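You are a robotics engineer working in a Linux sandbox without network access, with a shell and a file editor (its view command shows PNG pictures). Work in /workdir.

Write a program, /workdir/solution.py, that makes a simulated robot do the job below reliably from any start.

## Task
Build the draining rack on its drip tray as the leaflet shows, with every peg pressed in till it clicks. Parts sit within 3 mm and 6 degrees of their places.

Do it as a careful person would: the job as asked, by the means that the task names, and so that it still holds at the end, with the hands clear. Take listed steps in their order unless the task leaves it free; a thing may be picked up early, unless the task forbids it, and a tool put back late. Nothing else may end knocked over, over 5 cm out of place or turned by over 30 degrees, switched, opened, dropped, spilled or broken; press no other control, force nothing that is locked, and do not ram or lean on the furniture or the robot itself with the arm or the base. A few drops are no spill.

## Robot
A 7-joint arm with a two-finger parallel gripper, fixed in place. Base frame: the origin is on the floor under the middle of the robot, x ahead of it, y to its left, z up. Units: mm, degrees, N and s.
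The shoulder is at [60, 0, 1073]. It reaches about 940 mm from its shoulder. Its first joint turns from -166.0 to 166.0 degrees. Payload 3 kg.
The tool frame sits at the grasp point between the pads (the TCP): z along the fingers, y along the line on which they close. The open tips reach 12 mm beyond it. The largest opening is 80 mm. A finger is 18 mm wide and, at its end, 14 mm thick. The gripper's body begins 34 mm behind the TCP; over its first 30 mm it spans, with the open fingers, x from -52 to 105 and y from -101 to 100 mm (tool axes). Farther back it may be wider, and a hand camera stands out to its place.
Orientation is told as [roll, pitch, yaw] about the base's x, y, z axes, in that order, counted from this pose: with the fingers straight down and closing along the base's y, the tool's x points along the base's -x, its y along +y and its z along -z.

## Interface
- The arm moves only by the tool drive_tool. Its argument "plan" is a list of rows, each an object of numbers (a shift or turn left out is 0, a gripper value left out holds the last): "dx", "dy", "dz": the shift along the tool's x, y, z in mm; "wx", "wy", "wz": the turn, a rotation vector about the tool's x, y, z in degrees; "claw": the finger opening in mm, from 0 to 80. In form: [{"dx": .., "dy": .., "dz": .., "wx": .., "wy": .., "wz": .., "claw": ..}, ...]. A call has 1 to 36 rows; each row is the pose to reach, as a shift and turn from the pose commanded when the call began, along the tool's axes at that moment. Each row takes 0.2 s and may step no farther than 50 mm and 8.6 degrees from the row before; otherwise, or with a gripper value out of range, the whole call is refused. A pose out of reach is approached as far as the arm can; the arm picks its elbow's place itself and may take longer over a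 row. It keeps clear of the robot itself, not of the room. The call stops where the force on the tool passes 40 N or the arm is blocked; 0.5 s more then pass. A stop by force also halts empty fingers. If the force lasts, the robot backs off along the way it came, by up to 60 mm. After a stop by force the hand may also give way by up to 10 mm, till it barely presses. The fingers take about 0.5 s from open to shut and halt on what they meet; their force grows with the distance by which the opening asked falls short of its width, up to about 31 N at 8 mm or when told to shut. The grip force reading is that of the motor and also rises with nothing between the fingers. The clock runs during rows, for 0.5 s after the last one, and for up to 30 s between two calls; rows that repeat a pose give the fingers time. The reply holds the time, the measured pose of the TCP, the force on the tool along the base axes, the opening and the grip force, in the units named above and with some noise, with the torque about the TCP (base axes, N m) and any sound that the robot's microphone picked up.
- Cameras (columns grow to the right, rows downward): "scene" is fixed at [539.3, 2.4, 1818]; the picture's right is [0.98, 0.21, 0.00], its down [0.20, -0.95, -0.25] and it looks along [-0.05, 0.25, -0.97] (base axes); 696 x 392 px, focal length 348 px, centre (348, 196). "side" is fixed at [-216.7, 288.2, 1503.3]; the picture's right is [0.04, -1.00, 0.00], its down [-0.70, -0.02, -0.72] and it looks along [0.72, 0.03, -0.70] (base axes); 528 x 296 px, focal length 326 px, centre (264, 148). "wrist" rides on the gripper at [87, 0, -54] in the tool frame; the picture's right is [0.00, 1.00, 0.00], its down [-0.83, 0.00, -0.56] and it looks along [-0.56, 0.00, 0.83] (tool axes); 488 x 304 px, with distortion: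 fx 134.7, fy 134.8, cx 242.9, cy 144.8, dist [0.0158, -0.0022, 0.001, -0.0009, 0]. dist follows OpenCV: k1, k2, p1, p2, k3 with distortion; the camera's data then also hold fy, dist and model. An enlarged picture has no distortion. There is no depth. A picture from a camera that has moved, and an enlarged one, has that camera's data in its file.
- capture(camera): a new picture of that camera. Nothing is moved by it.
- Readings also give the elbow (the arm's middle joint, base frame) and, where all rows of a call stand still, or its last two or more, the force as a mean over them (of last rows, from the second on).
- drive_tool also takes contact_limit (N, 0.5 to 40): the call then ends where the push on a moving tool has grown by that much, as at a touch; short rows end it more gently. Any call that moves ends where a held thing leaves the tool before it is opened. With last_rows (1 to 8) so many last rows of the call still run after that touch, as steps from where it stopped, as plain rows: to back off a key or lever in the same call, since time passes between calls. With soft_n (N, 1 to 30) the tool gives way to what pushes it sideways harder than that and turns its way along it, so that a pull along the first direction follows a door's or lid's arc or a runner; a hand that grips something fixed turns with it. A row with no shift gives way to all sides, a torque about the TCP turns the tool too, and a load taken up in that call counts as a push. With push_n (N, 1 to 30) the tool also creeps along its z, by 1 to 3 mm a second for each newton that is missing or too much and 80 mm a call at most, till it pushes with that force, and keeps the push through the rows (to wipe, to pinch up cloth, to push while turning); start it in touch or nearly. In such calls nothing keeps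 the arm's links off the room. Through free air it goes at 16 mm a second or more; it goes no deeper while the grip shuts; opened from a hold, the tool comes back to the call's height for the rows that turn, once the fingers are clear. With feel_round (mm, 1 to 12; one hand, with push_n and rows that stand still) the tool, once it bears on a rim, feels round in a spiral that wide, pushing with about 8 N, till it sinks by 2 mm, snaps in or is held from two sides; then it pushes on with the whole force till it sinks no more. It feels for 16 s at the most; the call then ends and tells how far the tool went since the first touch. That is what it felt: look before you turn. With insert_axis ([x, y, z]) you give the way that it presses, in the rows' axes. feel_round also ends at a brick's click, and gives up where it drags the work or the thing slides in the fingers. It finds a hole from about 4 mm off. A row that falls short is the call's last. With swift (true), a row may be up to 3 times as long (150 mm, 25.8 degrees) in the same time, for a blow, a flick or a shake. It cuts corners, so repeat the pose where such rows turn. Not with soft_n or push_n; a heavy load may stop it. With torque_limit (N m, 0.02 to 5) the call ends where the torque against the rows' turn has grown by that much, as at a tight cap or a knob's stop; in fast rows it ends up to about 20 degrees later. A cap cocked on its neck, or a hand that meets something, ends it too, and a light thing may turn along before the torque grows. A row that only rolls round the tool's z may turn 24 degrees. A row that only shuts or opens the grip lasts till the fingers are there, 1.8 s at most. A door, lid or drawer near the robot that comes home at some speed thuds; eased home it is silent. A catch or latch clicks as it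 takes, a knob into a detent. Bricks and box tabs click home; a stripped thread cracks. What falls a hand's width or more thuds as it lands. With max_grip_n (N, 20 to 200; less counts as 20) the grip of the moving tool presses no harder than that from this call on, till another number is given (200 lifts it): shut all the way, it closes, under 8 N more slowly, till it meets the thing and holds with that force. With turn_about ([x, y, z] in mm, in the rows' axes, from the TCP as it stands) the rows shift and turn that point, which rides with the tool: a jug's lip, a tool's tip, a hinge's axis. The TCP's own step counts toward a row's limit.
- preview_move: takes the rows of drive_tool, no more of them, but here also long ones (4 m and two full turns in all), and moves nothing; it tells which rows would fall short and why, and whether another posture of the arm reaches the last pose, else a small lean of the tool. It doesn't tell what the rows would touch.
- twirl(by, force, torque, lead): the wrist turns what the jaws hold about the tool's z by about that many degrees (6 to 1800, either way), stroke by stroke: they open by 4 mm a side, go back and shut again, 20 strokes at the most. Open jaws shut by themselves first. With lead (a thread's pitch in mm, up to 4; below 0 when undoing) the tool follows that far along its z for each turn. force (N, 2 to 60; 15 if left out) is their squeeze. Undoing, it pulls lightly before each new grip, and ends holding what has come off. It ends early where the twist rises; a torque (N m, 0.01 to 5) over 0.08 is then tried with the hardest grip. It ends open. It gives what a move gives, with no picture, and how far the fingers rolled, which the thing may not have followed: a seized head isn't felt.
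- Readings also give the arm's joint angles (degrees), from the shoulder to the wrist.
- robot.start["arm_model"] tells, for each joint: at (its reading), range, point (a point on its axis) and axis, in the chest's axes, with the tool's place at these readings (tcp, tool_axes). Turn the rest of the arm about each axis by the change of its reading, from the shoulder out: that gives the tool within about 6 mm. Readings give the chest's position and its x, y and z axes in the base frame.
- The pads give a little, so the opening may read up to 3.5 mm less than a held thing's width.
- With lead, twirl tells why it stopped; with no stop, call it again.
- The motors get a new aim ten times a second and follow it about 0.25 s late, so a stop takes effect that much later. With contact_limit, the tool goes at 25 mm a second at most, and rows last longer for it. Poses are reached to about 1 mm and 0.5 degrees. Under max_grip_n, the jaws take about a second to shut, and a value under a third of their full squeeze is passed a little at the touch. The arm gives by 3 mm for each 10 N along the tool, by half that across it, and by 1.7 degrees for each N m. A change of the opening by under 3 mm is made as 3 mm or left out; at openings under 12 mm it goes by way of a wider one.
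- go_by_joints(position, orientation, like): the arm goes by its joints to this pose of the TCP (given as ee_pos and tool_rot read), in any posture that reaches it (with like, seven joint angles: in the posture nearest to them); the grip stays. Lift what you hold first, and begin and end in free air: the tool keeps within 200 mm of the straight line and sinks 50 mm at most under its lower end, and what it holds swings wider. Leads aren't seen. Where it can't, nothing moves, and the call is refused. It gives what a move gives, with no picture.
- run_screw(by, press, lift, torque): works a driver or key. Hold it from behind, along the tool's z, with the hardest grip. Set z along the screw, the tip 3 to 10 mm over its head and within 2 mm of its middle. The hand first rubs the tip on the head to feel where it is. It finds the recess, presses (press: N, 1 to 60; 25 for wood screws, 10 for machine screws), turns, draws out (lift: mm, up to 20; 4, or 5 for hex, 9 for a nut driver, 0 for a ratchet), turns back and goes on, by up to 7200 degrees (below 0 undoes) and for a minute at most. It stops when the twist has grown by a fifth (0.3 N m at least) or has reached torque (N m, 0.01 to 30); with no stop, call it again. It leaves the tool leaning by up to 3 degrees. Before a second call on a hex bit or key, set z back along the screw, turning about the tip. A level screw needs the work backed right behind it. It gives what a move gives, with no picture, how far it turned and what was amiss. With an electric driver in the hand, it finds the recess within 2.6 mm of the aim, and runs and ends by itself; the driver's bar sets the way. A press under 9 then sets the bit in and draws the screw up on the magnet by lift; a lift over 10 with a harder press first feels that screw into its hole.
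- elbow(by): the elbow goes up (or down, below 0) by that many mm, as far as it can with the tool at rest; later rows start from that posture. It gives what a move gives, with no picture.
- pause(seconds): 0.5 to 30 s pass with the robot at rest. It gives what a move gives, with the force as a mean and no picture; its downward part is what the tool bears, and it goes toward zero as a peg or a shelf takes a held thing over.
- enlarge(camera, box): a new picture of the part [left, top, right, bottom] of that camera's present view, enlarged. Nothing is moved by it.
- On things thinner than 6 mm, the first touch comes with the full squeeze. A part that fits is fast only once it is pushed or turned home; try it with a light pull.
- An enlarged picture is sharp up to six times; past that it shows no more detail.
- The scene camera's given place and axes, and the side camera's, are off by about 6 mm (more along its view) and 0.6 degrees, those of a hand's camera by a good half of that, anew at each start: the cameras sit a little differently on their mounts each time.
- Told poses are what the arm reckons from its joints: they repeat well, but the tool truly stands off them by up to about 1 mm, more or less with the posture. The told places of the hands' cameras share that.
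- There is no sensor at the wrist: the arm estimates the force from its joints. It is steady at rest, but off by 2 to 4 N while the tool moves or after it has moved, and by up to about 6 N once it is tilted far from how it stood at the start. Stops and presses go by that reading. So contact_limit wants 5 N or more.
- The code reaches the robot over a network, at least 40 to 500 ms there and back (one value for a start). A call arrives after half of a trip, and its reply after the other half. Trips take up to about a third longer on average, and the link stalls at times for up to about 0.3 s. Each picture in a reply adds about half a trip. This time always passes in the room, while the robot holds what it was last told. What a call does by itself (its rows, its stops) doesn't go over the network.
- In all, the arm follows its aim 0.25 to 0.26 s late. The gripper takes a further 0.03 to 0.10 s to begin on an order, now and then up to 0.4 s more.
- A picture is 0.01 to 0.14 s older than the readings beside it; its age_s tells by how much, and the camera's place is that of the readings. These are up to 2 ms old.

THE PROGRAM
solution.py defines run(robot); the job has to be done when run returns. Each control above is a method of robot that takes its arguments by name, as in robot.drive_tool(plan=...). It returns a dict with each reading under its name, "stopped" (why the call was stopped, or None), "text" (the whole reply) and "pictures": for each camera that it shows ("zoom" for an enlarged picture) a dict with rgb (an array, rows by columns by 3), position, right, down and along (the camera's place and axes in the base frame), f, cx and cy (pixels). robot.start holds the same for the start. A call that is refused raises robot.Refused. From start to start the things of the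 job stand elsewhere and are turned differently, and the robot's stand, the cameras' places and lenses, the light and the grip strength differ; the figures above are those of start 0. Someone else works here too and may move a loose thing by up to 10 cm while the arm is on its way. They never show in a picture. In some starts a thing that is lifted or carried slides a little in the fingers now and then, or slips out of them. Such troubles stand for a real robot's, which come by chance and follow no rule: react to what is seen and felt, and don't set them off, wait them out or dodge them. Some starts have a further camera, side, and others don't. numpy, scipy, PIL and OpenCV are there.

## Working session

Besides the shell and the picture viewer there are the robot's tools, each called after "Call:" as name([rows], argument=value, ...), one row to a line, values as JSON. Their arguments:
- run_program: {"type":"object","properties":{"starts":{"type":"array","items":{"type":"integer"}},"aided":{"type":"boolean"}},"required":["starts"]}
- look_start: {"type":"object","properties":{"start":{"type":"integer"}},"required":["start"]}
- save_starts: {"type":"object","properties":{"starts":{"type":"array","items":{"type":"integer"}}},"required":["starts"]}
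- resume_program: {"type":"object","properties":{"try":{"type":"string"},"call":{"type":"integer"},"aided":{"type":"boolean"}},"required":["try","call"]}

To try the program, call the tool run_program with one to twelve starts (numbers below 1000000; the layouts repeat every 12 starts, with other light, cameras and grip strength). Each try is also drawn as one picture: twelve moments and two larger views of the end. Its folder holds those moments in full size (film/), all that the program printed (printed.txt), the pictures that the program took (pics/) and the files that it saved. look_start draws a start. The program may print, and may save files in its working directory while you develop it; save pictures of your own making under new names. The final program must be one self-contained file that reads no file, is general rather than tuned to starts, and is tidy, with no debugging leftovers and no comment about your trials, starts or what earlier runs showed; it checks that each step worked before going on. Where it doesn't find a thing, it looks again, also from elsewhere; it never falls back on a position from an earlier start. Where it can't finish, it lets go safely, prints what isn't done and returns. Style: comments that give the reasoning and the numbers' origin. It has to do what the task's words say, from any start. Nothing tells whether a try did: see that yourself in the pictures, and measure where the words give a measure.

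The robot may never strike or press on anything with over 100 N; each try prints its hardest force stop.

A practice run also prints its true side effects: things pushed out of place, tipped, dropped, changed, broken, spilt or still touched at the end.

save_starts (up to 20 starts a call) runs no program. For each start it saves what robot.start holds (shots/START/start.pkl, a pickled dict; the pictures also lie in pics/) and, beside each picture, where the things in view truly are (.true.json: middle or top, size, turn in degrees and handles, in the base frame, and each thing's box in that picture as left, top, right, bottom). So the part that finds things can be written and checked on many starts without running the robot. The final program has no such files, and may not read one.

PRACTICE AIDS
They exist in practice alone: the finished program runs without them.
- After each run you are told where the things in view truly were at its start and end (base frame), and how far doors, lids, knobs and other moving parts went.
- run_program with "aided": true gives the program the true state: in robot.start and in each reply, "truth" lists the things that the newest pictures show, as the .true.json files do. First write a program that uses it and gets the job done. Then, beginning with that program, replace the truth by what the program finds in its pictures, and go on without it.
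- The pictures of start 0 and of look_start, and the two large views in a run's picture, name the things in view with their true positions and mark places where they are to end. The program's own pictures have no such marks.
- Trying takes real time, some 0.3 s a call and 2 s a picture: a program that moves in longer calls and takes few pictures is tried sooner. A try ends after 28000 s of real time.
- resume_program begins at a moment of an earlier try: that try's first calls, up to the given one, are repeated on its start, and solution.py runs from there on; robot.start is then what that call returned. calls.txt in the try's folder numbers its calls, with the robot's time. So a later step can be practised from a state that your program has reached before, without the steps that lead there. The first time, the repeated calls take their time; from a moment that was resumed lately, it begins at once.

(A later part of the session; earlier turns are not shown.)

```bash
cd /workdir; sed -n 1,380p src/p5_job.py
```

```text
# ------------------------------------------------------------------------------------------------ job

@dataclass(eq=False)
class Part:
    kind: Kind
    pose: np.ndarray
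    seated: bool = False
    strayed: bool = False  # it fell or was moved, so a peg may have changed ends
    blocked: bool = False  # the hand found no way to it
    doubted: bool = False  # things were jostled since it was last seen in its seat


@dataclass(eq=False)
class Seat:
    kind: Kind
    offset: np.ndarray  # the part's pose there, from the one part that carries it, else from the tray
    on: tuple = ()      # the seats of the parts that carry it
    part: Part = None   # known once it has been in there

    @property
    def filled(self):
        return self.part is not None and self.part.seated


def leaflet():
    """The seats in the order of the leaflet's steps; of the rails the one by the ring gets its pegs first."""
    bearers = [Seat(BEARER, pose((u, 0, 13), 90 * Z)) for u in (SEAT_U, -SEAT_U)]
    rails = [Seat(RAIL, pose((0, v, 25)), tuple(bearers)) for v in (NOTCH_V, -NOTCH_V)]
    pegs = [Seat(PEG, pose((u, 0, PEG_IN_RAIL)), (rail,)) for rail in rails for u in HOLES]
    pot = Seat(POT, pose((*RING, 45)))
    tall_pegs = [Seat(TALL_PEG, pose((*socket, 65))) for socket in SOCKETS]
    return [*bearers, *rails, *pegs, pot, Seat(DIVIDER, DIVIDER_IN_POT, (pot,)), *tall_pegs]


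class Job:
    BENCH_Z = 750  # about the height of the bench; the tray's own is then measured
    # An empty hand travels this high over the tray: above the tallest part, even one that was moved.
    SAFE_HEIGHT = 165
    # Shifts away from the robot, the smallest first, for a pose in free air that is too far or too near.
    DETOURS = np.array(sorted(range(-400, 201, 20), key=abs))

    def __init__(self, robot):
        self.robot, self.arm = robot, Arm(robot)
        self.camera = Camera()
        self.lens = robot.start["pictures"]["wrist"]
        self.eye = inv(self.arm.pose) @ View(self.lens, self.camera).told  # in the tool's frame
        self.tray, self.parts, self.seats = None, [], leaflet()
        self.load = None      # the held part and its pose in the tool's frame
        self.jostled = False  # whether the loose tray may have been pushed since it was last measured
        self.mirages = []     # where a search has looked in vain: such places come last in the next one
        self.rng = np.random.default_rng(0)

    def others(self, part):
        return [other for other in self.parts if other is not part]

    def room(self, without=None):
        return HeightMap(self.tray, self.others(without))

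    def on_tray(self, part):
        return HeightMap.within(*(inv(self.tray) @ part.pose)[:2, 3], TRAY_AREA, 10)

    def carrier(self, seat):
        """The shape and the measured pose, made level, of what a seat is reckoned from."""
        if len(seat.on) != 1:
            return FITTINGS, self.tray
        part = seat.on[0].part
        return part.kind.shape, pose(part.pose[:3, 3], turn_of(part.pose)[2] * Z)

    def target(self, seat):
        return self.carrier(seat)[1] @ seat.offset

    # ---- moving and looking

    def travel(self, goal, claw=None):
        """Up, across and down, over all that is known."""
        arm, height = self.arm, 0
        if self.tray is not None:
            openings = np.linspace(arm.width, arm.width if claw is None else claw, 3)
            points = [HAND.skin(12), *both_fingers(FINGER.skin(7), openings)]
            if self.load:
                points.append(apply(self.load[1], self.load[0].kind.shape.skin(8)))
            way = np.vstack([arm.aim[None], arm.path(goal, 12, 3)])
            touching = way[:, 2, 3] - self.room(self.load and self.load[0]).clearance(way, np.vstack(points), 20)
            if self.load and self.carry(way, touching):
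                return
            height = max(touching.max() + 15, 0 if self.load else self.tray[2, 3] + self.SAFE_HEIGHT)
        (*rise, top), (*descent, over) = self.climb(arm.aim, height), self.climb(goal, height)
        for via in (*rise, top)[1:]:
            arm.go(via)
        arm.go(over, claw)
        for via in descent[::-1]:
            arm.go(via)

    def carry(self, way, touching):
        """Carries a part along a way, no higher than need be: one that slips from high up bounces off the table.

        touching is the height at which it would touch something, for each pose. False: that is out of reach.
        """
        heights = np.minimum(touching + MOST_SLIDE + 3, touching.max() + 15)
        heights[[0, -1]] = np.maximum(heights[[0, -1]], way[[0, -1], 2, 3])
        steps = np.arange(len(way))
        heights = (heights - 12 * abs(steps - steps[:, None])).max(1)  # ramps, no steeper than about 45 degrees
        poses = raised(way, heights - way[:, 2, 3])
        if np.isinf(self.arm.solve(poses)[1]).any():
            return False
        self.arm.go(poses[0])
        self.arm.follow(poses[1 + len(poses) % 2::2])
        self.arm.go(way[-1])
        return True

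    def climb(self, T, height):
        """The way from T straight up to this height. If that is out of reach, it bends after 100 mm."""
        if height < T[2, 3] + 1:
            return [T]
        top = raised(T, height - T[2, 3])
        if height < T[2, 3] + 100 or np.isfinite(self.arm.solve(top[None])[1][0]):
            return [T, top]
        outward = about(Z, self.arm.bearing(top[:3, 3]))[:3, 0]
        return [T, raised(T, 100), self.arm.eased(pose(np.outer(self.DETOURS, outward)) @ top)]

    def shoot(self, points=None, zoom=4):
        """A wrist picture from where the hand is: of all that it sees, or closed in on these points."""
        size = np.array(self.lens["rgb"].shape[1::-1])
        middle, share = size / 2, 1
        if points is not None:
            seen = apply(inv(self.arm.pose @ self.eye), points)
            pixels = (self.lens["cx"], self.lens["cy"]) + self.lens["f"] * seen[:, :2] / np.maximum(seen[:, 2:], 10)
            low, high = np.clip(pixels.min(0) - 14, 0, size), np.clip(pixels.max(0) + 14, 0, size)
            share = np.clip(np.max((high - low) / size), 1 / zoom, 1)
            middle = np.clip((low + high) / 2, share * size / 2, size - share * size / 2)
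        box = np.r_[middle - share * size / 2, middle + share * size / 2]
        reply = self.arm.listen(self.robot.enlarge(camera="wrist", box=[int(round(edge)) for edge in box]))
        return View(reply["pictures"]["zoom"], self.camera, self.arm.pose, self.arm.width)

    def hover(self, point, height, ahead=0, aside=0, yaw=0, lean=0, claw=80):
        """Takes the hand over a point, the camera on the robot's side; or as near to that as it can."""
        bearing = self.arm.bearing(point)
        shifts = self.DETOURS
        offsets = np.c_[ahead + shifts, np.full(len(shifts), aside), height + np.maximum(-shifts, 0) / 3]
        poses = pose(point, bearing * Z) @ pose(offsets, yaw * Z) @ about(Y, -lean) @ DOWN
        if self.tray is not None:
            short = self.tray[2, 3] + self.SAFE_HEIGHT - poses[:, 2, 3]
            poses = self.over_all(raised(poses, np.maximum(short, 0)), claw)
        self.travel(self.arm.eased(poses), claw)
        self.arm.square_up()

    def over_all(self, poses, opening):
        """The poses, raised where need be so that the hand stays 30 mm clear of all that is known."""
        hand = np.vstack([HAND.skin(12), both_fingers(FINGER.skin(7), opening)])
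        return raised(poses, np.maximum(30 - self.room().clearance(poses, hand, 30), 0))

    def look(self, part, T, yaw=0):
        """Two close views, 110 mm apart, of a part that is thought to be at T."""
        corners = apply(T, np.vstack(part.kind.shape.pieces))
        top = np.r_[T[:2, 3], corners[:, 2].max()]
        offsets = corners - top
        radii = norm(offsets[:, :2], axis=1)
        facing = about(Z, self.arm.bearing(top))[:3, :3]
        # Views from along a lying part would tell little of its height: they are taken across it.
        across = np.cross(Z, offsets[radii.argmax()]) / radii.max() if radii.max() > 35 else facing[:, 1]
        nearer = 1 if (self.arm.pose[:3, 3] - top) @ across > 0 else -1
        views = []
        for side in (nearer, -nearer):
            ahead, aside, _ = 55 * side * across @ facing
            self.hover(top, 85 + 0.7 * radii.max(), ahead, aside, yaw)
            views.append(self.shoot(corners))
            views[-1].cover(self.others(part))
        return views

    # ---- finding things

    def find_tray(self):
        """Finds the tray from the ceiling, then from above it, and calibrates the wrist camera on it."""
        arm, middle = self.arm, np.array([[np.mean(TRAY_AREA[0]), 0, 0]])
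        for swivel in (0, -70, 70):  # the arm may hide too much: then it swings aside
            if swivel:
                aside = about(Z, arm.bearing(arm.pose[:3, 3]) + swivel)
                self.travel(pose(arm.shoulder) @ aside @ pose((400, 0, 50)) @ DOWN)
            size = self.robot.start["pictures"]["scene"]["rgb"].shape
            view = View(self.robot.enlarge(camera="scene", box=[0, 0, size[1], size[0]])["pictures"]["zoom"], Camera())
            axis = view.pose[:3, 2]
            centre = view.pose[:3, 3] + axis * (self.BENCH_Z - view.pose[2, 3]) / axis[2]
            likeness, rough = match_tray(view, centre, 600, 8, (330, 130), range(0, 360, 5), [self.BENCH_Z])
            if likeness < 0.45:
                continue
            centre = apply(rough, middle)[0]
            self.hover(centre, 300, ahead=-40)
            wide = self.shoot()
            yaws = turn_of(rough)[2] + np.add.outer((0, 180), range(-8, 9, 2)).ravel()
            likeness, tray = match_tray(wide, centre, 130, 3, (40, 40), yaws, self.BENCH_Z + np.arange(-48, 49, 8))
            if likeness < 0.65:
                continue
            self.tray = tray
            # Views from different distances, sides and leans tell the camera's errors from the tray's place.
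            centre, corners = apply(tray, middle)[0], apply(tray, np.vstack(FITTINGS.pieces))
            views, pad_views = [self.shoot(corners)], []
            for height, ahead, yaw, lean in ((200, -70, 0, 25), (200, -20, 80, 0), (200, -20, -80, 0),
                                             (180, 30, 0, -22)):
                self.hover(centre, height, ahead, yaw=yaw, lean=lean)
                views.append(self.shoot(corners))
            for opening in (30, 70):  # leaning back, the camera has the white tray behind the pads
                self.hover(tray[:3, 3], 130, ahead=-45, lean=-22, claw=opening)
                pad_views.append(self.shoot(apply(arm.pose, both_fingers(FINGER.skin(7), opening))))
            self.camera.white = tray_white(views, tray)
            self.tray, match = calibrate(views, pad_views, tray)
            if match.support > 0.7:
                arm.bench = self.tray
                return
            self.tray, self.camera.mount = None, pose()
        raise Trouble("the tray was not found")

    def track_tray(self):
        """Measures the tray anew if it may have been pushed. What sits on it has gone along."""
        if not self.jostled:
            return
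        corners, views = apply(self.tray, np.vstack(FITTINGS.pieces)), []
        for aside in (-50, 50):
            self.hover(corners.mean(0), 200, -20, aside)
            views.append(self.shoot(corners))
            views[-1].cover(self.parts)
        tray, match = fit_pose(views, FITTINGS, self.tray, np.diag((5.0, 5, 0.3, 0, 0, 2)), (10, 8, 6, 4, 2.5, 1.5))
        move, self.jostled = tray @ inv(self.tray), False
        for part in self.parts:
            part.doubted = True
        # Two views are good to about 1 mm, so a smaller change is no news.
        if match.support > 0.6 and norm((apply(move, corners) - corners)[:, :2], axis=1).max() > 1.5:
            move[2, 3] = 0
            self.tray = move @ self.tray
            for part in self.parts:
                if part.seated:
                    part.pose = move @ part.pose

    def survey(self, spots, yaw=0, height=290):
        """Wide views from high over these places in the tray's frame."""
        views = []
        for spot in apply(self.tray, np.array(spots, float)):
            self.hover(spot, height, ahead=-50, yaw=yaw)
            views.append(self.shoot(apply(pose(spot, self.arm.bearing(spot) * Z),
                                          block((-200, 230), (-280, 280), (0,)))))
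        return views

    def survey_bench(self, again=False):
        along = np.arange(-420, 600, 190) + 95 * again
        if norm(self.arm.pose[:3, 3] - apply(self.tray, 600 * X[None])) < 600:
            along = along[::-1]
        return self.survey([(u, 40 if again else -30, 0) for u in along], yaw=40 * again)

    def confirm(self, part, guess):
        """Looks closely where the part may be, and takes its pose from that if it is there."""
        room, views = self.room(part), self.look(part, guess)
        for pot in self.others(part):
            if part.kind is DIVIDER and pot.kind is POT and norm((pot.pose - guess)[:2, 3]) < 30:
                shape, T, match = measure_seated(views, DIVIDER, pot.pose @ DIVIDER_IN_POT)
                if is_there(views, shape, T, match):
                    part.pose = T
                    return True
        T, match = measure(views, part.kind, guess, room)
        if 0.55 < match.support < 0.76:  # in doubt: glare and shadows fall differently from another side
            views += self.look(part, T, yaw=60)
            T, match = max((measure(views, part.kind, start, room) for start in (guess, T)),
                           key=lambda item: item[1].quality)
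        taken = any(other.kind.shape.distance(apply(inv(other.pose), T[None, :3, 3]))[0] < 2
                    for other in self.others(part) if other.kind is not POT)  # by a part that is known already
        if taken or not is_there(views, part.kind.shape, T, match):
            return False
        before, part.pose = part.pose, T
        known = before is not None and norm((T - before)[:3, 3]) < 25 and angle(T[:3, 2], before[:3, 2]) < 45
        if abs(T[2, 2]) > 0.9 and part.kind is POT:
            part.pose = T if (T[2, 2] > 0) == mouth_up(views, T) else T @ UPSIDE_DOWN
        elif part.kind in (PEG, POT) and not known and not self.tell_ends(part):
            part.pose = before
            return False
        return True

    def tell_ends(self, part):
        """Looks at both ends of a peg or pot that has fallen, from 45 degrees above, to see which is its foot.

        Gives False for what seemed to be a pot but has no dark mouth.
        """
        part.strayed, T = True, part.pose
        if abs(T[2, 2]) > 0.9:  # a peg that still stands is taken to be the right way up
            part.pose = T @ UPSIDE_DOWN if T[2, 2] < 0 else T
            return True
        bearing, scores = self.arm.bearing(T[:3, 3]), []
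        yaw = (np.degrees(np.arctan2(T[1, 2], T[0, 2])) - bearing) % 180 - 90  # the hand's length along the part
        detours = pose(np.outer(self.DETOURS, about(Z, bearing)[:3, 0]))
        for end in (T @ UPSIDE_DOWN, T):
            above = pose(T[:3, 3] + 140 * end[:3, 2] * (1, 1, 0) + 55 * Z, (bearing + yaw) * Z) @ pose(60 * X) @ DOWN
            self.travel(self.arm.eased(self.over_all(detours @ above, 80)), 80)
            corners = part.kind.shape.pieces[0]
            view = self.shoot(apply(end, corners[corners[:, 2] > 0]), zoom=6)
            view.cover(self.others(part))
            seen, _ = fit_pose([view], part.kind.shape, end, freedom(end, (0.7, 0.7, 0.7), (0.5, 0.5, 0)), (2, 1))
            scores.append(footness(view, seen) if part.kind is PEG else mouth_shade([view], seen))
        if scores[1] > scores[0]:
            part.pose = T @ UPSIDE_DOWN
        return part.kind is PEG or min(scores) <= MOUTH_SHADE

    def search(self, part, views, near=None):
        for view in views:
            view.cover(self.others(part))
        found = candidates(views, part.kind, self.room(part), near)
        if part.kind.clicks:  # a peg may also have rolled close beside or under another part
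            found += candidates(views, part.kind, HeightMap(self.tray, []), near)
        if part.kind is POT and all(score < 0.6 for _, score in found):  # an open mouth scores more
            found += fallen_pots(views, self.room(part), near)
        least = 0.04 if part.kind.clicks else 0.3  # a peg is only 6 pixels wide in these views
        likeliest = []
        for T, score in sorted(found, key=lambda item: -item[1]):
            if score > least and all(norm((T - other)[:3, 3]) > 15 for other in likeliest):
                likeliest.append(T)
        likeliest.sort(key=lambda T: sum(norm(T[:3, 3] - spot) < 20 for spot in self.mirages))
        for T in likeliest[:3]:
            if self.confirm(part, T):
                return True
            self.mirages.append(T[:3, 3])
        return False

    def locate(self, part):
        """Finds a part afresh: where it was last, then round there and all over the bench, each in two ways."""
        if self.confirm(part, part.pose):
            return
        last = part.pose[:3, 3]
        spot = apply(inv(self.tray), last[None])[0] * (1, 1, 0)
        if not (self.search(part, self.survey([spot - 80 * X, spot + 80 * X]), last)
                or self.search(part, self.survey([spot - 40 * Y, spot + 80 * Y], 60, 200), last)
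                or self.search(part, self.survey_bench()) or self.search(part, self.survey_bench(again=True))):
            raise Lost("it was not found")

    def find_parts(self):
        """Pegs are looked for in their holder when their turn comes; all other parts lie anywhere."""
        for kind, rows, half in ((PEG, HOLDER_PLATE_V, 40), (TALL_PEG, [HOLDER_TALL_V], 65)):
            self.parts += [Part(kind, self.tray @ pose((u, v, BOARD_Z + half))) for v in rows for u in HOLDER_U]
        missing = [POT, DIVIDER, RAIL, RAIL, BEARER, BEARER]
        for again in (False, True):
            views = self.survey_bench(again)
            for kind in list(missing):
                part = Part(kind, None)
                if self.search(part, views):
                    self.parts.append(part)
                    missing.remove(kind)
            if not missing:
                return
        raise Trouble("not found: " + ", ".join(kind.name for kind in missing))

    def notice_changes(self, part):
        """Loose parts nearby that are no longer where they were are found again, so as not to hit them."""
        view = self.shoot()
        for other in self.others(part):
            if not other.seated and not other.kind.clicks and norm((other.pose - part.pose)[:3, 3]) < 330:
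                view.cover(self.others(other))
                T, match = fit_pose([view], other.kind.shape, other.pose, np.diag((2.0, 2, 0, 0, 0, 1)), (4, 3))
                if match.length > 25 and match.support < 0.45:
                    self.locate(other)

    # ---- handling

    def take(self, part, plan):
        arm, shape, planner = self.arm, part.kind.shape, Planner(self.arm, self.room(part))
        run_up = planner.run_up(plan.pick, plan.opening)
        start = pose(run_up) @ plan.pick
        # A last look, with the finger tips clear of the part: it may have been moved meanwhile.
        above = raised(start, max(0, apply(part.pose, shape.skin(8))[:, 2].max() + 25 - start[2, 3]))
        self.travel(above, plan.opening)
        view = self.shoot(apply(part.pose, shape.skin(8)))
        view.cover(self.others(part))
        T, match = realigned([view], part.kind, *fit_pose([view], shape, part.pose, np.diag((2, 2, 0.3, 0.3, 0.3, 1))))
        if match.length > 40 and (match.support < 0.5 or norm((T - part.pose)[:3, 3]) > 4):
            raise Trouble("it is no longer where it was")
        if above[2, 3] > start[2, 3] + 1 and arm.slide((start - arm.aim)[:3, 3], 10):
            raise Trouble("the hand met something")
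        arm.settle(start)
        if arm.slide(-run_up, 10) and norm((arm.pose - plan.pick)[:3, 3]) > 3:
            arm.slide(run_up / 2)
            raise Trouble("the fingers met something")
        if planner.rests_on_tips(plan.pick, plan.opening) and not arm.state["stopped"]:
            arm.slide(-3 * Z, 6, stride=1)  # a thin part that lies flat needs the tips right down on the bench
        if part.kind.on_rim(inv(plan.in_hand)):
```

```bash
cd /workdir; sed -n 381,730p src/p5_job.py
```

```text
            arm.slide(-1.2 * Z)  # about 4 N keep the tips from riding up on the peg
        self.jostled |= self.on_tray(part)
        arm.grip(0)
        if arm.state["stopped"]:  # tips that drag on the bench can jam
            arm.slide(1.2 * Z)
            arm.grip(0)
        if not plan.width - 3.5 < arm.width < plan.width + 2:  # the pads give by up to 3.5
            arm.grip(plan.opening)
            raise Trouble("the fingers did not close on it as they should")
        offset = (inv(arm.pose) @ plan.pick)[:3, 3] * (1, 0, 1)  # across the pads it has been centred
        arm.holding, self.load = True, (part, pose(offset) @ plan.in_hand)

    def check_hold(self):
        """Sees how the part truly sits in the fingers."""
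        part, in_hand = self.load
        expected = self.arm.pose @ in_hand
        view = self.shoot(np.vstack(apply(raised(expected, (0, -MOST_SLIDE)), part.kind.shape.skin(8))))
        view.cover()
        T, match = measure_hold(view, part.kind, expected)
        self.load = part, inv(view.tool) @ T
        return view

    def tool_for(self, target):
        """The tool's pose for having the held part at the target."""
        part, in_hand = self.load
        tool = target @ inv(in_hand)
        if not Planner(self.arm, self.room(part)).allows(raised(tool, 2), self.arm.width + 6):
            raise Trouble("it has slid too far in the fingers")
        return tool

    def line_up(self, target, height):
        """Carries the part to so high above a pose. Gives the tool's pose for having it there."""
        self.arm.slide(25 * Z)  # slowly out of whatever it stands in; the holder is 20 deep
        self.travel(raised(target @ inv(self.load[1]), height + 20))
        self.check_hold()
        tool = self.tool_for(target)
        if norm(turn_of(tool @ inv(self.arm.pose))) > 5:
            self.travel(raised(tool, height + 20))
        self.arm.settle(raised(tool, height))
        return tool

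    def let_go(self, opening):
        arm, (part, in_hand) = self.arm, self.load
        if arm.push > 6:  # the arm gives by 0.3 mm for each newton, and would spring down
            arm.slide(0.3 * (arm.push - 3) * Z)
        part.pose, self.load = arm.pose @ in_hand, None
        arm.grip(opening)
        arm.slide(Planner(arm, self.room(part)).run_up(arm.pose, opening))

    def put_down(self, target):
        """Stands or lays the part on the board, lowering it till it touches."""
        self.line_up(target, 10)
        self.arm.slide(-(10 + MOST_SLIDE) * Z, 6, stride=3)
        self.let_go(min(80, self.arm.width + 24))

    def shove(self, part, start, shift):
        """Pushes a lying peg along with the shut fingers."""
        arm = self.arm
        self.travel(raised(start, 35), 0)
        for aside in (0, 1.5, -1.5):  # the groove in the holder is only 4 wider than the fingers
            arm.settle(raised(start @ pose(aside * X), 25))
            if not arm.slide(-25 * Z, 8, stride=5):
                break
        else:
            raise Trouble("the fingers met something")
        self.jostled = True
        before = arm.pose
        arm.slide(shift, 10, stride=8)
        part.pose = pose((arm.pose - before)[:3, 3] - 4 * shift / norm(shift)) @ part.pose
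        arm.slide(-3 * shift / norm(shift))

    def bear_down(self, tool, short, force):
        """Steps down till there is a click, a push of this force, or the tool is so far short of this pose.

        Steps of 2.5 mm add 8 N at most. They push straighter than push_n does, and unlike a stop at a
        touch, after which the hand gives way, they tell the true depth. Gives the height left over.
        """
        arm = self.arm
        for _ in range(24):
            if arm.clicked or arm.pose[2, 3] - tool[2, 3] < short or arm.push > force:
                break
            arm.slide(-2.5 * Z)
        return arm.pose[2, 3] - tool[2, 3]

    def rock(self, tool, short, pull):
        """Shifts the pressing hand a little to each side, first the way it is pulled, till it drops so far.

        That frees a peg which friction keeps hanging on its chamfer. Tells whether it dropped.
        """
        arm, start = self.arm, self.arm.aim
        ways = about(Z, np.degrees(np.arctan2(pull[1], pull[0])) + np.array([0, 90, 180, 270]))[:, :3, 0]
        for shift in (*(1.7 * ways), np.zeros(3)):
            arm.slide(shift + (start - arm.aim)[:3, 3])
            if arm.pose[2, 3] - tool[2, 3] < short:
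                return True
        return False

    def set_in(self, seat):
        """Lowers a part that fits loosely into its seat, feeling for the way in if it meets an edge."""
        arm, entry = self.arm, self.load[0].kind.entry
        for _ in range(3):
            tool = self.line_up(self.target(seat), entry + 7)
            unloaded = arm.push
            arm.slide((tool[2, 3] - MOST_SLIDE - arm.aim[2, 3]) * Z, 8, stride=5)
            proud = self.bear_down(tool, 2, unloaded + 9)
            if proud > 4:  # edges are met 7 mm or more over the seat
                self.jostled = True
                arm.drive([pose()] * 5, push_n=10, feel_round=5, insert_axis=(-arm.pose[2, :3]).tolist())
                proud = self.bear_down(tool, 2, unloaded + 9)
            if proud <= 4:
                return self.let_go(min(80, arm.width + Planner.RELEASE))
            arm.slide(max(0, entry - 15 - proud) * Z)
        raise Trouble("it would not go in")

    def press_in(self, seat):
        """Presses the held peg into its hole; with a hand that leans too much, only stands it in there.

        Its chamfer finds the hole from 2 mm off. Feeling round would tilt it in the fingers, so after a
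        miss the aim is put right by a picture. A peg that hangs on its chamfer pops in at about 10 N,
        its catch takes 15 N, and at about 23 N it slides in the fingers.
        """
        arm, (part, in_hand), target = self.arm, self.load, self.target(seat)
        entry, tool = part.kind.entry, target @ inv(in_hand)
        offset = part.kind.foot(part.pose) - part.kind.foot(target)
        if norm(offset[:2]) < 4 and offset[2] < entry - 3:  # it stands in its hole already, maybe askew
            arm.go(raised(tool, max(offset[2], 5)))
        else:
            tool = self.line_up(target, entry + 4)
        straight = angle(tool[:3, 2], -Z) < Planner.PRESS_LEAN
        for attempt in range(8):
            unloaded = arm.force
            entered = (self.bear_down(tool, 7, unloaded[2] + 12) < entry - 5.5  # the catch begins 5 short of the seat
                       or self.rock(tool, entry - 5.5, arm.force - unloaded))
            if entered and straight:
                self.bear_down(tool, -MOST_SLIDE, unloaded[2] + 24)
            if arm.clicked:
                break
            view = self.check_hold()
            held = arm.pose @ self.load[1]
            proud = held[2, 3] - target[2, 3]
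            if proud < 2.5 and part.strayed:
                self.load = part, self.load[1] @ UPSIDE_DOWN
                raise Trouble("it met no catch, so it is upside down")
            if proud < entry - 6:
                break
            held, aim = measure_miss(view, part.kind, held, target, self.carrier(seat))
            self.load, self.jostled = (part, inv(arm.pose) @ held), True
            arm.slide((arm.pose[2, 3] + 4 - arm.aim[2, 3]) * Z)
            # Where pictures don't help, ever wider random tries do.
            tool = self.tool_for(pose(self.rng.normal(0, 0.3 * attempt, 3) * (1, 1, 0)) @ aim)
            arm.settle(raised(tool, entry + 4))
        else:
            raise Trouble("its hole was not found")
        self.let_go(arm.width + Planner.RELEASE)
        if straight and not arm.clicked:
            raise Trouble("it did not click")

    def is_seated(self, part, seat):
        """Whether the part is seen in its seat, from any of three sides."""
        self.track_tray()
        part.doubted, target = False, self.target(seat)
        for yaw in (0, 60, -60):
            views = self.look(part, target, yaw)
            shape, T, match = measure_seated(views, part.kind, target)
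            if is_there(views, shape, T, match) and (part.kind is not POT or mouth_up(views, T)):
                part.pose = T
                if part.kind.is_at(T, target):
                    return True
        return False

    def stays(self, part):
        """Whether a part is in its seat, as far as is known; if that is in doubt it is looked at again."""
        if part.seated and part.doubted:
            part.seated = self.is_seated(part, next(seat for seat in self.seats if seat.part is part))
        return part.seated

    def free_hand(self):
        """After trouble: puts a held part down on the nearest free spot, or else right where it is."""
        arm = self.arm
        if arm.holding:
            part, in_hand = self.load
            part.pose = arm.pose @ in_hand
            with suppress(Trouble):
                self.put_down(Planner(arm, self.room(part)).parking(part, in_hand, arm.width))
        if arm.holding:
            with suppress(Trouble):
                arm.slide((self.tray[2, 3] + TABLE_Z - arm.pose[2, 3]) * Z, 6, stride=2)
                self.let_go(min(80, arm.width + 24))
        if self.load:  # it fell, somewhere under the hand
            part, in_hand = self.load
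            T = arm.pose @ in_hand
            part.pose, self.load = raised(T, -self.room(part).lift(T, part.kind.shape.skin(8))), None

    # ---- the job

    def insert(self, part, seat):
        """Puts the held part into its seat. Tells whether it is home, and not just stood there."""
        if part.kind.clicks:
            self.press_in(seat)
            return self.arm.clicked
        self.set_in(seat)
        if not self.is_seated(part, seat):
            raise Trouble("it is not seen in its place")
        return True

    def book(self, part, seat):
        """Notes that the part is home."""
        seat.part, part.seated, self.arm.clicked = part, True, False
        if part.kind.clicks:
            part.pose = self.target(seat)
        if part.kind is PEG:  # from now on it is a piece of its rail
            rail = seat.on[0].part
            rail.kind = RAILS[RAILS.index(rail.kind) + 1]
            self.parts.remove(part)

    def bring(self, part, seat=None, avoid=()):
        """Brings a part into its seat, or else aside, trying again after trouble. False: there is no way to."""
        failures = 0
        for _ in range(30):
            try:
                self.track_tray()
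                if seat and not all(self.stays(under.part) for under in seat.on):
                    return False
                if not self.stays(part):
                    self.locate(part)
                target = seat and self.target(seat)
                if seat and part.kind.is_at(part.pose, target) and (
                        self.arm.clicked if part.kind.clicks else self.is_seated(part, seat)):
                    return True  # it went home in the very move that went wrong
                self.arm.clicked = False
                self.notice_changes(part)
                planner = Planner(self.arm, self.room(part))
                plan = planner.plan(part, target, avoid, failures)
                if plan is None:
                    stroke = planner.shove(part)
                    if stroke is None:
                        return False
                    self.shove(part, *stroke)
                    continue
                self.take(part, plan)
                part.seated = part.blocked = False
                if not plan.final:
                    self.put_down(plan.target)
                if seat is None or plan.final and self.insert(part, seat):
                    return True
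            except Trouble as trouble:
                print(f"{part.kind.name}: {trouble}")
                self.free_hand()
                self.jostled |= self.on_tray(part)
                failures += trouble.gravity
                if failures >= 10:
                    break
        raise Trouble(f"a {part.kind.name} could not be brought to its place")

    def resting_on(self, part):
        """The parts that sit loosely on this one."""
        return [seat.part for seat in self.seats
                if seat.filled and not seat.kind.clicks and any(under.part is part for under in seat.on)]

    def obstacles(self, part, target):
        """As few parts as will do that have to go for this one to get to the target, the uppermost first."""
        def feasible(gone):
            planner = Planner(self.arm, HeightMap(self.tray, [p for p in self.others(part) if p not in gone]))
            return planner.plan(part, target) is not None or planner.shove(part) is not None

        seated = [seat.part for seat in self.seats if seat.filled and not seat.kind.clicks]
        gone = seated + [other for other in self.others(part) if not other.seated]
        if not feasible(gone):
            raise Trouble(f"there is no way to take a {part.kind.name}")
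        for other in list(gone):  # what is built already is the first to be let off
            rest = [third for third in gone if third is not other]
            far = min(norm((other.pose - T)[:2, 3]) for T in (part.pose, target)) > 400
            if not any(other in self.resting_on(third) for third in rest) and (far or feasible(rest)):
                gone = rest
        return gone[::-1]

    def make_way(self, part, seat):
        """Puts aside what keeps the hand from a part; if that was built already, then the part as well."""
        target = self.target(seat)
        obstacles = self.obstacles(part, target)
        dismantled = any(other.seated for other in obstacles)
        for other in obstacles:
            if not self.resting_on(other):
                self.bring(other, avoid=(part.pose[:3, 3], target[:3, 3]))
        if dismantled:
            self.bring(part)

    def choose(self, seat):
        """The part for a seat. One that fell on the tray comes first, as every further peg hems it in more;
        then upright ones, which leaves room to turn the others over."""
        owned = [other.part for other in self.seats]
        free = [part for part in self.parts if part.kind is seat.kind and part not in owned]
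        return seat.part or min(free, key=lambda part: (not self.on_tray(part), part.blocked, part.pose[2, 2] < 0.9))

    def fill_seats(self):
        """Always goes on with the first empty seat, so what had to come off again is put back in its turn."""
        for _ in range(len(self.seats) + 20):
            seat = next((seat for seat in self.seats if not seat.filled), None)
            if seat is None:
                return
            part = self.choose(seat)
            if self.resting_on(part):
                self.bring(self.resting_on(part)[-1])
            elif self.bring(part, seat):
                self.book(part, seat)
            elif all(under.filled for under in seat.on):
                part.blocked = True
                if self.on_tray(part) or self.choose(seat).blocked:  # else its fellows go first, and make room
                    self.make_way(part, seat)

    def inspect(self):
        """Looks once more at the parts that only their weight holds in place. Tells whether all are there."""
        for seat in self.seats:
            if seat.filled and not seat.kind.clicks:
                seat.part.seated = self.is_seated(seat.part, seat)
        return all(seat.filled for seat in self.seats)

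    def build(self):
        self.find_tray()
        self.find_parts()
        for _ in range(2):
            self.fill_seats()
            if self.inspect():
                return

    def withdraw(self):
        self.free_hand()
        if self.tray is not None:
            self.hover(self.tray[:3, 3], 300, ahead=-150)

    def report(self):
        empty = Counter(seat.kind.name for seat in self.seats if not seat.filled)
        if not empty:
            return "The rack is built, and every peg has clicked."
        return "Not in place: " + ", ".join(f"{count} x {name}" for name, count in empty.items())


def run(robot):
    job = Job(robot)
    for stage in (job.build, job.withdraw):
        try:
            stage()
        except (Trouble, robot.Refused) as trouble:
            print(f"Stopped: {trouble}")
    print(job.report())
```

```bash
cd /workdir; cat dev/lg.sh; ls runs | tail -30; cat runs/041_start9609/printed.txt; awk '$1>=430 && $1<=580' runs/041_start9609/log.txt | cut -c1-220 | head -70
```

```text
#!/bin/sh
# lg.sh RUN FROM TO [pattern] : compact log lines between two call numbers
awk -v a=$2 -v b=$3 '$1>=a && $1<=b' /workdir/runs/$1/log.txt | grep -E "${4:-.}" | sed -E "s/ +/ /g; s/^ ?([0-9]+) [0-9]+/\1/; s/-0\.0/0/g; s/([0-9])\.0([],])/\1\2/g; s/plate peg/peg/g; s/\['contact_limit'\]/cl/; s/_(platepeg|hold|rail|tray|miss|end|bearer|pot|divider|tallpeg)$//; s/, /,/g" | cut -c1-${5:-150}
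036_start7203
037_start7203
038_start7203
039_start8400
039_start8401
039_start8402
039_start8403
039_start8404
039_start8405
039_start8406
039_start8407
039_start8408
039_start8409
039_start8410
039_start8411
040_start8401
040_start8410
040_start9605
041_start9600
041_start9601
041_start9602
041_start9603
041_start9604
041_start9606
041_start9607
041_start9608
041_start9609
041_start9610
041_start9611
041_start9617
plate peg: it did not click
rail: it slipped out of the fingers
rail: the fingers did not close on it as they should
rail: the fingers did not close on it as they should
rail: the fingers did not close on it as they should
rail: the fingers did not close on it as they should
plate peg: it met no catch, so it is upside down
plate peg: it slipped out of the fingers
The rack is built, and every peg has clicked.
432   621   see rail True [ 120.8 -154.1    6. ] up[-0.0, 0.0, 1.0] s0.95 d0.96 n1958 c0.91 ERR[-0.9  0.2 -0.2] tilt 0/0 v053_rail
433   621 PLAN rail lean 0>0 grip [-0.  0.  3.] open 44 FINAL [ 0.  42.5 25. ] up[0.0, 0.0, 1.0]
443   636        [] z 809.1 F [0.2, -0.3, 0.8] w 0.0 ['stopped in row 5: the held thing left the tool; the commanded pose is now the measured one']
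443   637 TROUBLE ('it slipped out of the fingers',) [ 71.6 -73.9  57.3] up[-0.0, -0.0, -1.0] [30.7, 29.0, -2.6, 121.5, 2.4, 29.8, 71.3] ['0.98']
448   643   TRAY [-0.  0.  0.] ['0.95'] v054_tray
452   647   see bearer True [91.7  0.5 13. ] up[-0.0, -0.0, 1.0] s0.87 d0.81 n761 c0.62 ERR[-0.4  0.3 -0.3] tilt 0/0 v055_bearer
456   652   see bearer True [-92.1  -0.1  13. ] up[-0.0, 0.0, 1.0] s0.89 d0.83 n862 c0.64 ERR[-1.1  0.5 -0.2] tilt 0/0 v056_bearer
460   657   see rail False [ 99.4 -88.9   9.9] up[0.0, 1.0, 0.0] s0.54 d0.40 n1657 c0.40 ERR[19.9 11.4  3.7] tilt 90/0 v057_rail
464   664 cands rail [('0.51', [93, -111, 7])]
468   671   see rail True [  92.7 -111.8    5.8] up[-0.0, -0.0, 1.0] s0.97 d0.97 n1963 c0.82 ERR[-1.  -0.  -0.4] tilt 0/0 v058_rail
469   671 PLAN rail lean 0>0 grip [42. -0.  8.] open 44 FINAL [ 0.  42.5 25. ] up[0.0, 0.0, 1.0]
476   688 TROUBLE ('the fingers did not close on it as they should',) [ 134.4 -112.6   13.4] up[-0.0, 0.0, -1.0] [24.5, 33.4, -3.5, 123.2, 4.8, 23.3, 62.8] ['1.00']
481   694   see rail True [  92.5 -113.4    6. ] up[0.0, 0.0, 1.0] s0.98 d0.97 n1989 c0.83 ERR[-0.3 -0.1 -0.2] tilt 0/0 v059_rail
482   694 PLAN rail lean 0>0 grip [-42.   0.   8.] open 44 FINAL [ 0.  42.5 25. ] up[0.0, 0.0, 1.0]
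489   711 TROUBLE ('the fingers did not close on it as they should',) [  50.5 -113.    13.9] up[-0.0, 0.0, -1.0] [31.5, 30.4, -2.2, 129.2, 3.1, 20.5, 72.3] ['0.96']
494   717   see rail True [  92.5 -115.5    6. ] up[0.0, -0.0, 1.0] s0.98 d0.97 n1990 c0.83 ERR[-0.7  0.5 -0.2] tilt 0/0 v060_rail
495   717 PLAN rail lean 0>0 grip [42. -0.  8.] open 44 FINAL [ 0.  42.5 25. ] up[0.0, 0.0, 1.0]
502   734 TROUBLE ('the fingers did not close on it as they should',) [ 134.7 -115.9   14. ] up[-0.0, 0.0, -1.0] [24.6, 33.1, -3.6, 123.7, 4.6, 23.3, 63.0] ['0.96']
507   740   see rail True [  92.1 -117.4    6. ] up[-0.0, 0.0, 1.0] s0.97 d0.97 n1989 c0.81 ERR[-0.3  0.4 -0.2] tilt 0/0 v061_rail
508   740 PLAN rail lean 0>0 grip [42.  0.  8.] open 44 FINAL [ 0.  42.5 25. ] up[0.0, 0.0, 1.0]
515   757 TROUBLE ('the fingers did not close on it as they should',) [  50.2 -116.9   14.3] up[-0.0, -0.01, -1.0] [18.4, 30.4, 8.8, 129.9, -12.3, 20.2, -96.6] ['1.00']
520   765   see rail True [  92.1 -119.1    6. ] up[0.0, -0.0, 1.0] s0.98 d0.98 n1977 c0.83 ERR[-0.5  0.2 -0.2] tilt 0/0 v062_rail
521   765 PLAN rail lean 0>0 grip [-20.   0.  16.] open 44 FINAL [ 0.  42.5 25. ] up[0.0, 0.0, 1.0]
532   788   CARRY True [70, 70, 70, 70, 70, 70, 70, 70, 70, 70, 70, 70, 70, 70, 69, 70, 70, 70, 70, 70, 70, 70, 70, 70, 70, 70, 70, 70, 70, 82]
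533   788   hold d [ 0.8 -1.3  0.3] [-0.1  0.2 -0.1] s0.98 d0.95 fits1 n 448 w 19.7 ERR[-1.4 -0.5 -0.4] tilt 0/0 EXP[ 0.1 -0.1 -0.1] tilt 0/0 v063_hold
535   790        ['contact_limit'] z 799.8 F [1.0, 1.0, 3.8] w 19.7 ['TOUCH']
536   792        [] z 799.8 F [2.0, 1.2, 6.1] w 19.7 []
537   793        [] z 799.7 F [-0.2, -0.4, 11.8] w 19.7 []
538   794        ['push_n', 'feel_round', 'insert_axis'] z 799.6 F [-0.7, 1.7, 1.6] w 19.7 ['the tool went since the first touch: [2.3, -0.7, 0.1]', 'stopped in row 5: it sank and bears again, or is held from two sides; 
540   801        [] z 799.5 F [-4.4, 1.6, 9.6] w 19.7 []
541   802        [] z 799.5 F [-5.6, 0.5, 13.4] w 19.7 []
542   803        [] z 799.5 F [-5.1, 1.1, 13.3] w 19.7 []
546   809   CARRY True [70]
547   809   hold d [-0.3  0.1 -0. ] [ 0.   0.1 -0. ] s0.98 d0.93 fits1 n 448 w 19.7 ERR[-1.5  0.3 -0.3] tilt 0/0 EXP[-1.9  0.5 -0.3] tilt 0/0 v064_hold
549   810        ['contact_limit'] z 799.8 F [-0.3, 0.8, 2.0] w 19.7 ['TOUCH']
551   813        [] z 799.6 F [-0.1, -0.3, 10.3] w 19.7 []
552   814        [] z 799.6 F [-2.1, -2.3, 14.6] w 19.7 []
553   815        ['push_n', 'feel_round', 'insert_axis'] z 792.2 F [0.1, 1.7, 4.0] w 19.7 ['the tool went since the first touch: [-5.9, -7.4, -7.1]', 'stopped in row 5: it sank and bears again, or is held from two sides;
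560   839   TRAY [ 0.6 -7.5  0. ] ['0.90'] v065_tray
564   842   see rail True [ 0.2 42.  25. ] up[-0.0, 0.0, 1.0] s0.94 d0.94 n1811 c0.79 ERR[-0.3  0.9 -0.3] tilt 0/0 v066_rail
564   842 BRING rail seat 3
568   846   see bearer True [92.5  0.4 13. ] up[-0.0, -0.0, 1.0] s0.88 d0.85 n870 c0.64 ERR[-1.   0.7 -0.3] tilt 0/0 v067_bearer
572   851   see bearer True [-91.7  -0.1  13. ] up[-0.0, -0.0, 1.0] s0.87 d0.83 n832 c0.63 ERR[-0.5  0.7 -0.2] tilt 0/0 v068_bearer
576   855   see rail True [-314.9  -47.9    6. ] up[-0.0, 0.0, 1.0] s0.90 d0.94 n1282 c0.83 ERR[-1.1  0.8 -0.2] tilt 0/0 v069_rail
577   855 PLAN rail lean 0>0 grip [-0.  0.  3.] open 44 FINAL [ -0.  -42.5  25. ] up[0.0, 0.0, 1.0]
```

```bash
cd /workdir; cat dev/tail.py
```

```text
# ======== development tail: logs what the program does (not part of the final program) ========
import pickle as _pk, time as _tm, traceback as _tb, functools as _ft
np.set_printoptions(precision=1, suppress=True, linewidth=200)
_DROP = {}
_DROP0 = {'bearer': .1, 'rail': .1, 'plate peg': .4, 'tall peg': .5, 'pot': .5, 'divider': .5}
_L = {'f': None, 'job': None, 'n': 0, 'truth': None, 'views': [], 'calls': 0}
def _log(*a): print('%3d %5.0f' % (_L['calls'], _L['job'].arm.state['clock']), *a, file=_L['f'], flush=True)
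def _loc(T):
    tr = _L['job'].tray
    T = T if tr is None else inv(tr) @ T
    return '%s up%s' % (T[:3, 3], T[2, :3].round(2).tolist())
_NAMES = {'bearer': 'short bearer', 'rail': 'peg rail', 'plate peg': 'plate peg', 'tall peg': 'tall glass peg', 'pot': 'cutlery pot', 'divider': 'cutlery divider'}
def _err(kind, T):
    c = [t for t in _L['truth'] or [] if t['name'] == _NAMES[kind.name]]
    if not c: return ''
    t = min(c, key=lambda t: norm(T[:3, 3] - t['centre']))
    yaw = ' yaw %.1f/%.0f' % ((np.degrees(np.arctan2(T[1, 0], T[0, 0])) + 90) % 90 - 45, (t['yaw'] + 90) % 90 - 45) if kind is DIVIDER else ''
    return 'ERR%s tilt %.0f/%.0f' % (T[:3, 3] - t['centre'], angle(T[:3, 2], Z), t['tilt']) + yaw
def _draw(views, shape, T, tag):
    ims = []
    for v in views:
        im = v.rgb.astype(np.uint8).copy(); Tc = inv(v.pose) @ T
        for q in v.project(apply(Tc, outline(v, shape, Tc)[0])): im[int(q[1] + .5), int(q[0] + .5)] = (255, 0, 255)
        ims.append(im)
    _L['n'] += 1; name = 'v%03d_%s' % (_L['n'], tag.replace(' ', ''))
    cv2.imwrite(name + '.jpg', np.hstack(ims)[..., ::-1], [1, 92]); return name
class _Robot:
    def __init__(s, r): s._r = r; s.start = r.start; s.Refused = r.Refused
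    def __getattr__(s, k):
        f = getattr(s._r, k)
        def g(**kw):
            j = _L['job']; drop = False
            if _DROP and k == 'drive_tool' and j:
                if not (j.arm.holding and j.load): _L['when'] = None
                else:
                    part = j.load[0]; rg = _L.setdefault('rng', np.random.default_rng(_DROP.get('seed', 0) + int(next(iter(s.start['pictures'].values()))['rgb'].sum())))
                    if _L.get('when') is None:
                        _L['when'] = int(rg.integers(2, _DROP.get('rows', 16))) if rg.random() < _DROP.get(part.kind.name, 0) and getattr(part, 'dropped', 0) < _DROP.get('most', 1) else 10 ** 6
                    if _L['when'] < len(kw['plan']):
                        drop = True; part.dropped = getattr(part, 'dropped', 0) + 1; n = _L['when']; _L['when'] = 10 ** 6
                        kw = dict(plan=kw['plan'][:n] + [dict(x, claw=min(80, j.arm.width + 14)) for x in (kw['plan'][n:] + kw['plan'][-1:] * 2)[:3]])
                    _L['when'] -= len(kw['plan'])
            r = f(**kw); _L['calls'] += 1
            if drop:
                f(plan=[dict(dz=0)] * 2); r = dict(f(plan=[dict(claw=0)] * 3), stopped='dropped'); _L['calls'] += 2; _log('DROP', part.kind.name, r['width'])
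            if r.get('truth') is not None: _L['truth'] = r['truth']
            _L.setdefault('joints', []).append(r.get('joint angles'))
            if k == 'go_by_joints': _log('  SQUARE', np.round(_L['job'].arm.state['joint angles']), np.round(r['joint angles']), r['stopped'])
            if k == 'enlarge': _L['views'].append((_L['calls'], r['pictures']['zoom'], _L['job'].arm.pose, _L['job'].arm.width))
            if k == 'drive_tool':
                x = [l[:110] for l in r['text'].split('\n') if l.split(':')[0] not in ('clock','ee_pos','tool_rot','wrist_force','moment','width','grasp_force','joint angles','elbow','chest position','chest axes',"joints allow a turn about the tool's z of",'truth','mean force','stops so far')]
                x = ['TOUCH' if 'changed by as much' in l else l for l in x]
                if x or abs(r['wrist_force'][2]) > 6: _log('      ', [o for o in kw if o != 'plan'], 'z', r['ee_pos'][2], 'F', r['wrist_force'], 'w', r['width'], x)
            return r
        return g
def _wrap(owner, name, after):
    f = owner[name] if isinstance(owner, dict) else getattr(owner, name)
    @_ft.wraps(f)
    def g(*a, **k):
        r = f(*a, **k); after(r, *a); return r
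    if isinstance(owner, dict): owner[name] = g
    else: setattr(owner, name, g)
def _there(r, views, shape, T, m):
    kind = [k for k in (BEARER, *RAILS, PEG, TALL_PEG, POT, DIVIDER) if k.shape is shape or k is DIVIDER][0]
    _log('  see', kind.name, r, _loc(T), 's%.2f d%.2f n%d c%.2f' % (m.support, m.detail, m.length, contrast(views, shape, T, T[None], 1.5)[0]), _err(kind, T), _draw(views, shape, T, kind.name))
_wrap(globals(), 'is_there', _there)
_wrap(globals(), 'match_tray', lambda r, *a: _log('match %.2f' % r[0], r[1][:3, 3], turn_of(r[1])))
_wrap(globals(), 'calibrate', lambda r, v, *a: _log('calib', r[0][:3, 3], '%.2f s%.2f' % (turn_of(r[0])[2], r[1].support), v[0].camera.mount[:3, 3], turn_of(v[0].camera.mount), v[0].camera.white))
_wrap(globals(), 'candidates', lambda r, v, kind, *a: _log('cands', kind.name, [('%.2f' % s, (inv(_L['job'].tray) @ T)[:3, 3].round().astype(int).tolist()) for T, s in sorted(r, key=lambda x: -x[1])[:4]]))
_wrap(Planner, 'plan', lambda r, s, part, *a: _log('PLAN none') if r is None else _log('PLAN', part.kind.name, 'lean %.0f>%.0f' % (angle(r.pick[:3, 2], -Z), angle((r.target @ inv(r.in_hand))[:3, 2], -Z)), 'grip', inv(r.in_hand)[:3, 3], 'open', r.opening, 'FINAL' if r.final else 'VIA', _loc(r.target)))
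_wrap(Planner, 'shove', lambda r, *a: r and _log('SHOVE', _loc(r[0]), r[1] @ _L['job'].tray[:3, :3]))
_wrap(Job, 'obstacles', lambda r, *a: _log('OBSTACLES', [(p.kind.name, _loc(p.pose)[:22]) for p in r]))
_tt = Job.track_tray
def _track(s):
    j, before = s.jostled, s.tray; _tt(s)
    if j: _log('  TRAY', (inv(before) @ s.tray)[:3, 3], _last['s'][-1:], _draw(_last['views'], FITTINGS, s.tray, 'tray'))
Job.track_tray = _track
_last = {}
_L['rec'] = []
_wrap(Job, 'shoot', lambda r, *a: setattr(r, 'call', _L['calls']))
def _rec(what):
    def f(r, views, kind, *a):
        _L['rec'].append(dict(what=what, calls=[v.call for v in views], kind=kind.name, guess=a[0] if what == 'measure' else None,
            parts=[(p.kind.name, p.pose) for p in _L['job'].parts], truth=[t for t in _L['truth'] or [] if t['name'] == _NAMES[kind.name]]))
    return f
_wrap(globals(), 'measure', _rec('measure')); _wrap(globals(), 'candidates', _rec('candidates'))
_fp = fit_pose
def fit_pose(views, shape, *a, **k):
    r = _fp(views, shape, *a, **k); _last['views'] = views; _last.setdefault('s', []).append('%.2f' % r[1].support); return r
_wrap(globals(), 'measure_hold', lambda r, *a: _last.update(m=r[1]))
_ch = Job.check_hold
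def _check_hold(s):
    before = s.load[1]; _last['s'] = []; v = _ch(s); m = _last['m']; part, now = s.load; T = s.arm.pose @ now
    _L['rec'].append(dict(what='hold', calls=[v.call], kind=part.kind.name, guess=s.arm.pose @ before, truth=[t for t in _L['truth'] or [] if t['name'] == _NAMES[part.kind.name]]))
    _log('  hold', 'd', (now - before)[:3, 3], turn_of(now @ inv(before)), 's%.2f d%.2f fits%d' % (m.support, m.detail, len(_last['s']) - 9), 'n', m.length, 'w', s.arm.width, _err(part.kind, T), 'EXP' + _err(part.kind, s.arm.pose @ before)[3:], _draw(_last['views'], part.kind.shape, T, 'hold')); return v
Job.check_hold = _check_hold
_wrap(globals(), 'measure_miss', lambda r, v, kind, held, seat, c: _log('  MISS foot-hole', (r[0] @ (0, 0, kind.shape.lowest(UPRIGHT), 1) - r[1] @ (0, 0, kind.shape.lowest(UPRIGHT), 1))[:3], 'tilt %.1f' % angle(r[0][:3, 2], Z), 'seat d', (r[1] - seat)[:3, 3], _err(kind, r[0]), _draw([v], kind.shape, r[0], 'miss')))
def _crisp(r, v, T):
    _L['rec'].append(dict(what='end', calls=[v.call], guess=T)); _log('  END? %.2f' % r, _draw([v], PEG.shape, T, 'end'))
_wrap(globals(), 'footness', _crisp)
_bd = Job.bear_down
def _bear(s, tool, short, force):
    arm, steps, slide = s.arm, [], s.arm.slide
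    def note(): steps.append((arm.pose, arm.aim, arm.state['wrist_force'], arm.clicked))
    def noted(*a, **k): r = slide(*a, **k); note(); return r
    note(); arm.slide = noted
    try: return _bd(s, tool, short, force)
    finally:
        del arm.slide
        if s.load: _L['rec'].append(dict(what='press', calls=[_L['calls']], kind=s.load[0].kind.name, in_hand=s.load[1], tool=tool, short=short, steps=steps))
Job.bear_down = _bear
_wrap(Job, 'rock', lambda r, s, tool, short, pull: _log('  ROCK', r, pull @ about(Z, s.arm.bearing(tool[:3, 3]))[:3, :3], 'left %.1f' % (s.arm.pose[2, 3] - tool[2, 3])))
_wrap(globals(), 'mouth_shade', lambda r, v, T: abs(T[2, 2]) < .9 and _log('  END? pot %.2f' % r, _draw(v, POT.shape, T, 'end')))
_cy = Job.carry
def _carry(s, way, touching):
    f, zs = s.arm.follow, []
    def g(p, *a): zs.append(p[:, 2, 3] - s.tray[2, 3]); return f(p, *a)
    s.arm.follow = g
    try: r = _cy(s, way, touching)
    finally: del s.arm.follow
    _log('  CARRY', r, zs and max(zs, key=len).round().astype(int).tolist()); return r
Job.carry = _carry
_ti = Trouble.__init__
def _trouble(s, *a):
    _ti(s, *a); _log('TROUBLE', a, _loc(_L['job'].arm.pose), _L['job'].arm.state['joint angles'], _last.get('s', [])[-1:])
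Trouble.__init__ = _trouble
_ji = Job.__init__
def _job_init(s, r): _ji(s, r); _L['job'] = s
Job.__init__ = _job_init
_KINDS = [BEARER, *RAILS, PEG, TALL_PEG, POT, DIVIDER]
def _state(j):
    return dict(tray=j.tray.tolist(), parts=[(_KINDS.index(p.kind), p.pose.tolist(), p.seated, p.strayed) for p in j.parts],
                seats=[None if s.part is None else j.parts.index(s.part) if s.part in j.parts else -1 for s in j.seats]) if j.tray is not None else None
_br = Job.bring
def _bring(s, part, *a, **k):
    _L.setdefault('states', {})[_L['calls']] = _state(s); _log('BRING', part.kind.name, 'aside' if not a or a[0] is None else 'seat %d' % s.seats.index(a[0])); return _br(s, part, *a, **k)
Job.bring = _bring
_run = run
def run(robot):
    _L['f'] = open('log.txt', 'w'); t = _tm.time()
    try: _run(_Robot(robot))
    except Exception: print(_tb.format_exc()[-400:]); print(_tb.format_exc(), file=_L['f'], flush=True)
    finally:
        j = _L['job']; _log('END real %.0f s, cpu %.0f s' % (_tm.time() - t, _tm.process_time()))
        _pk.dump(dict(joints=_L['joints'], rec=_L['rec'], views=_L['views'], tray=j.tray, mount=j.camera.mount, white=j.camera.white, parts=[(p.kind.name, p.pose) for p in j.parts], states=_L.get('states')), open('dump.pkl', 'wb'))
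```

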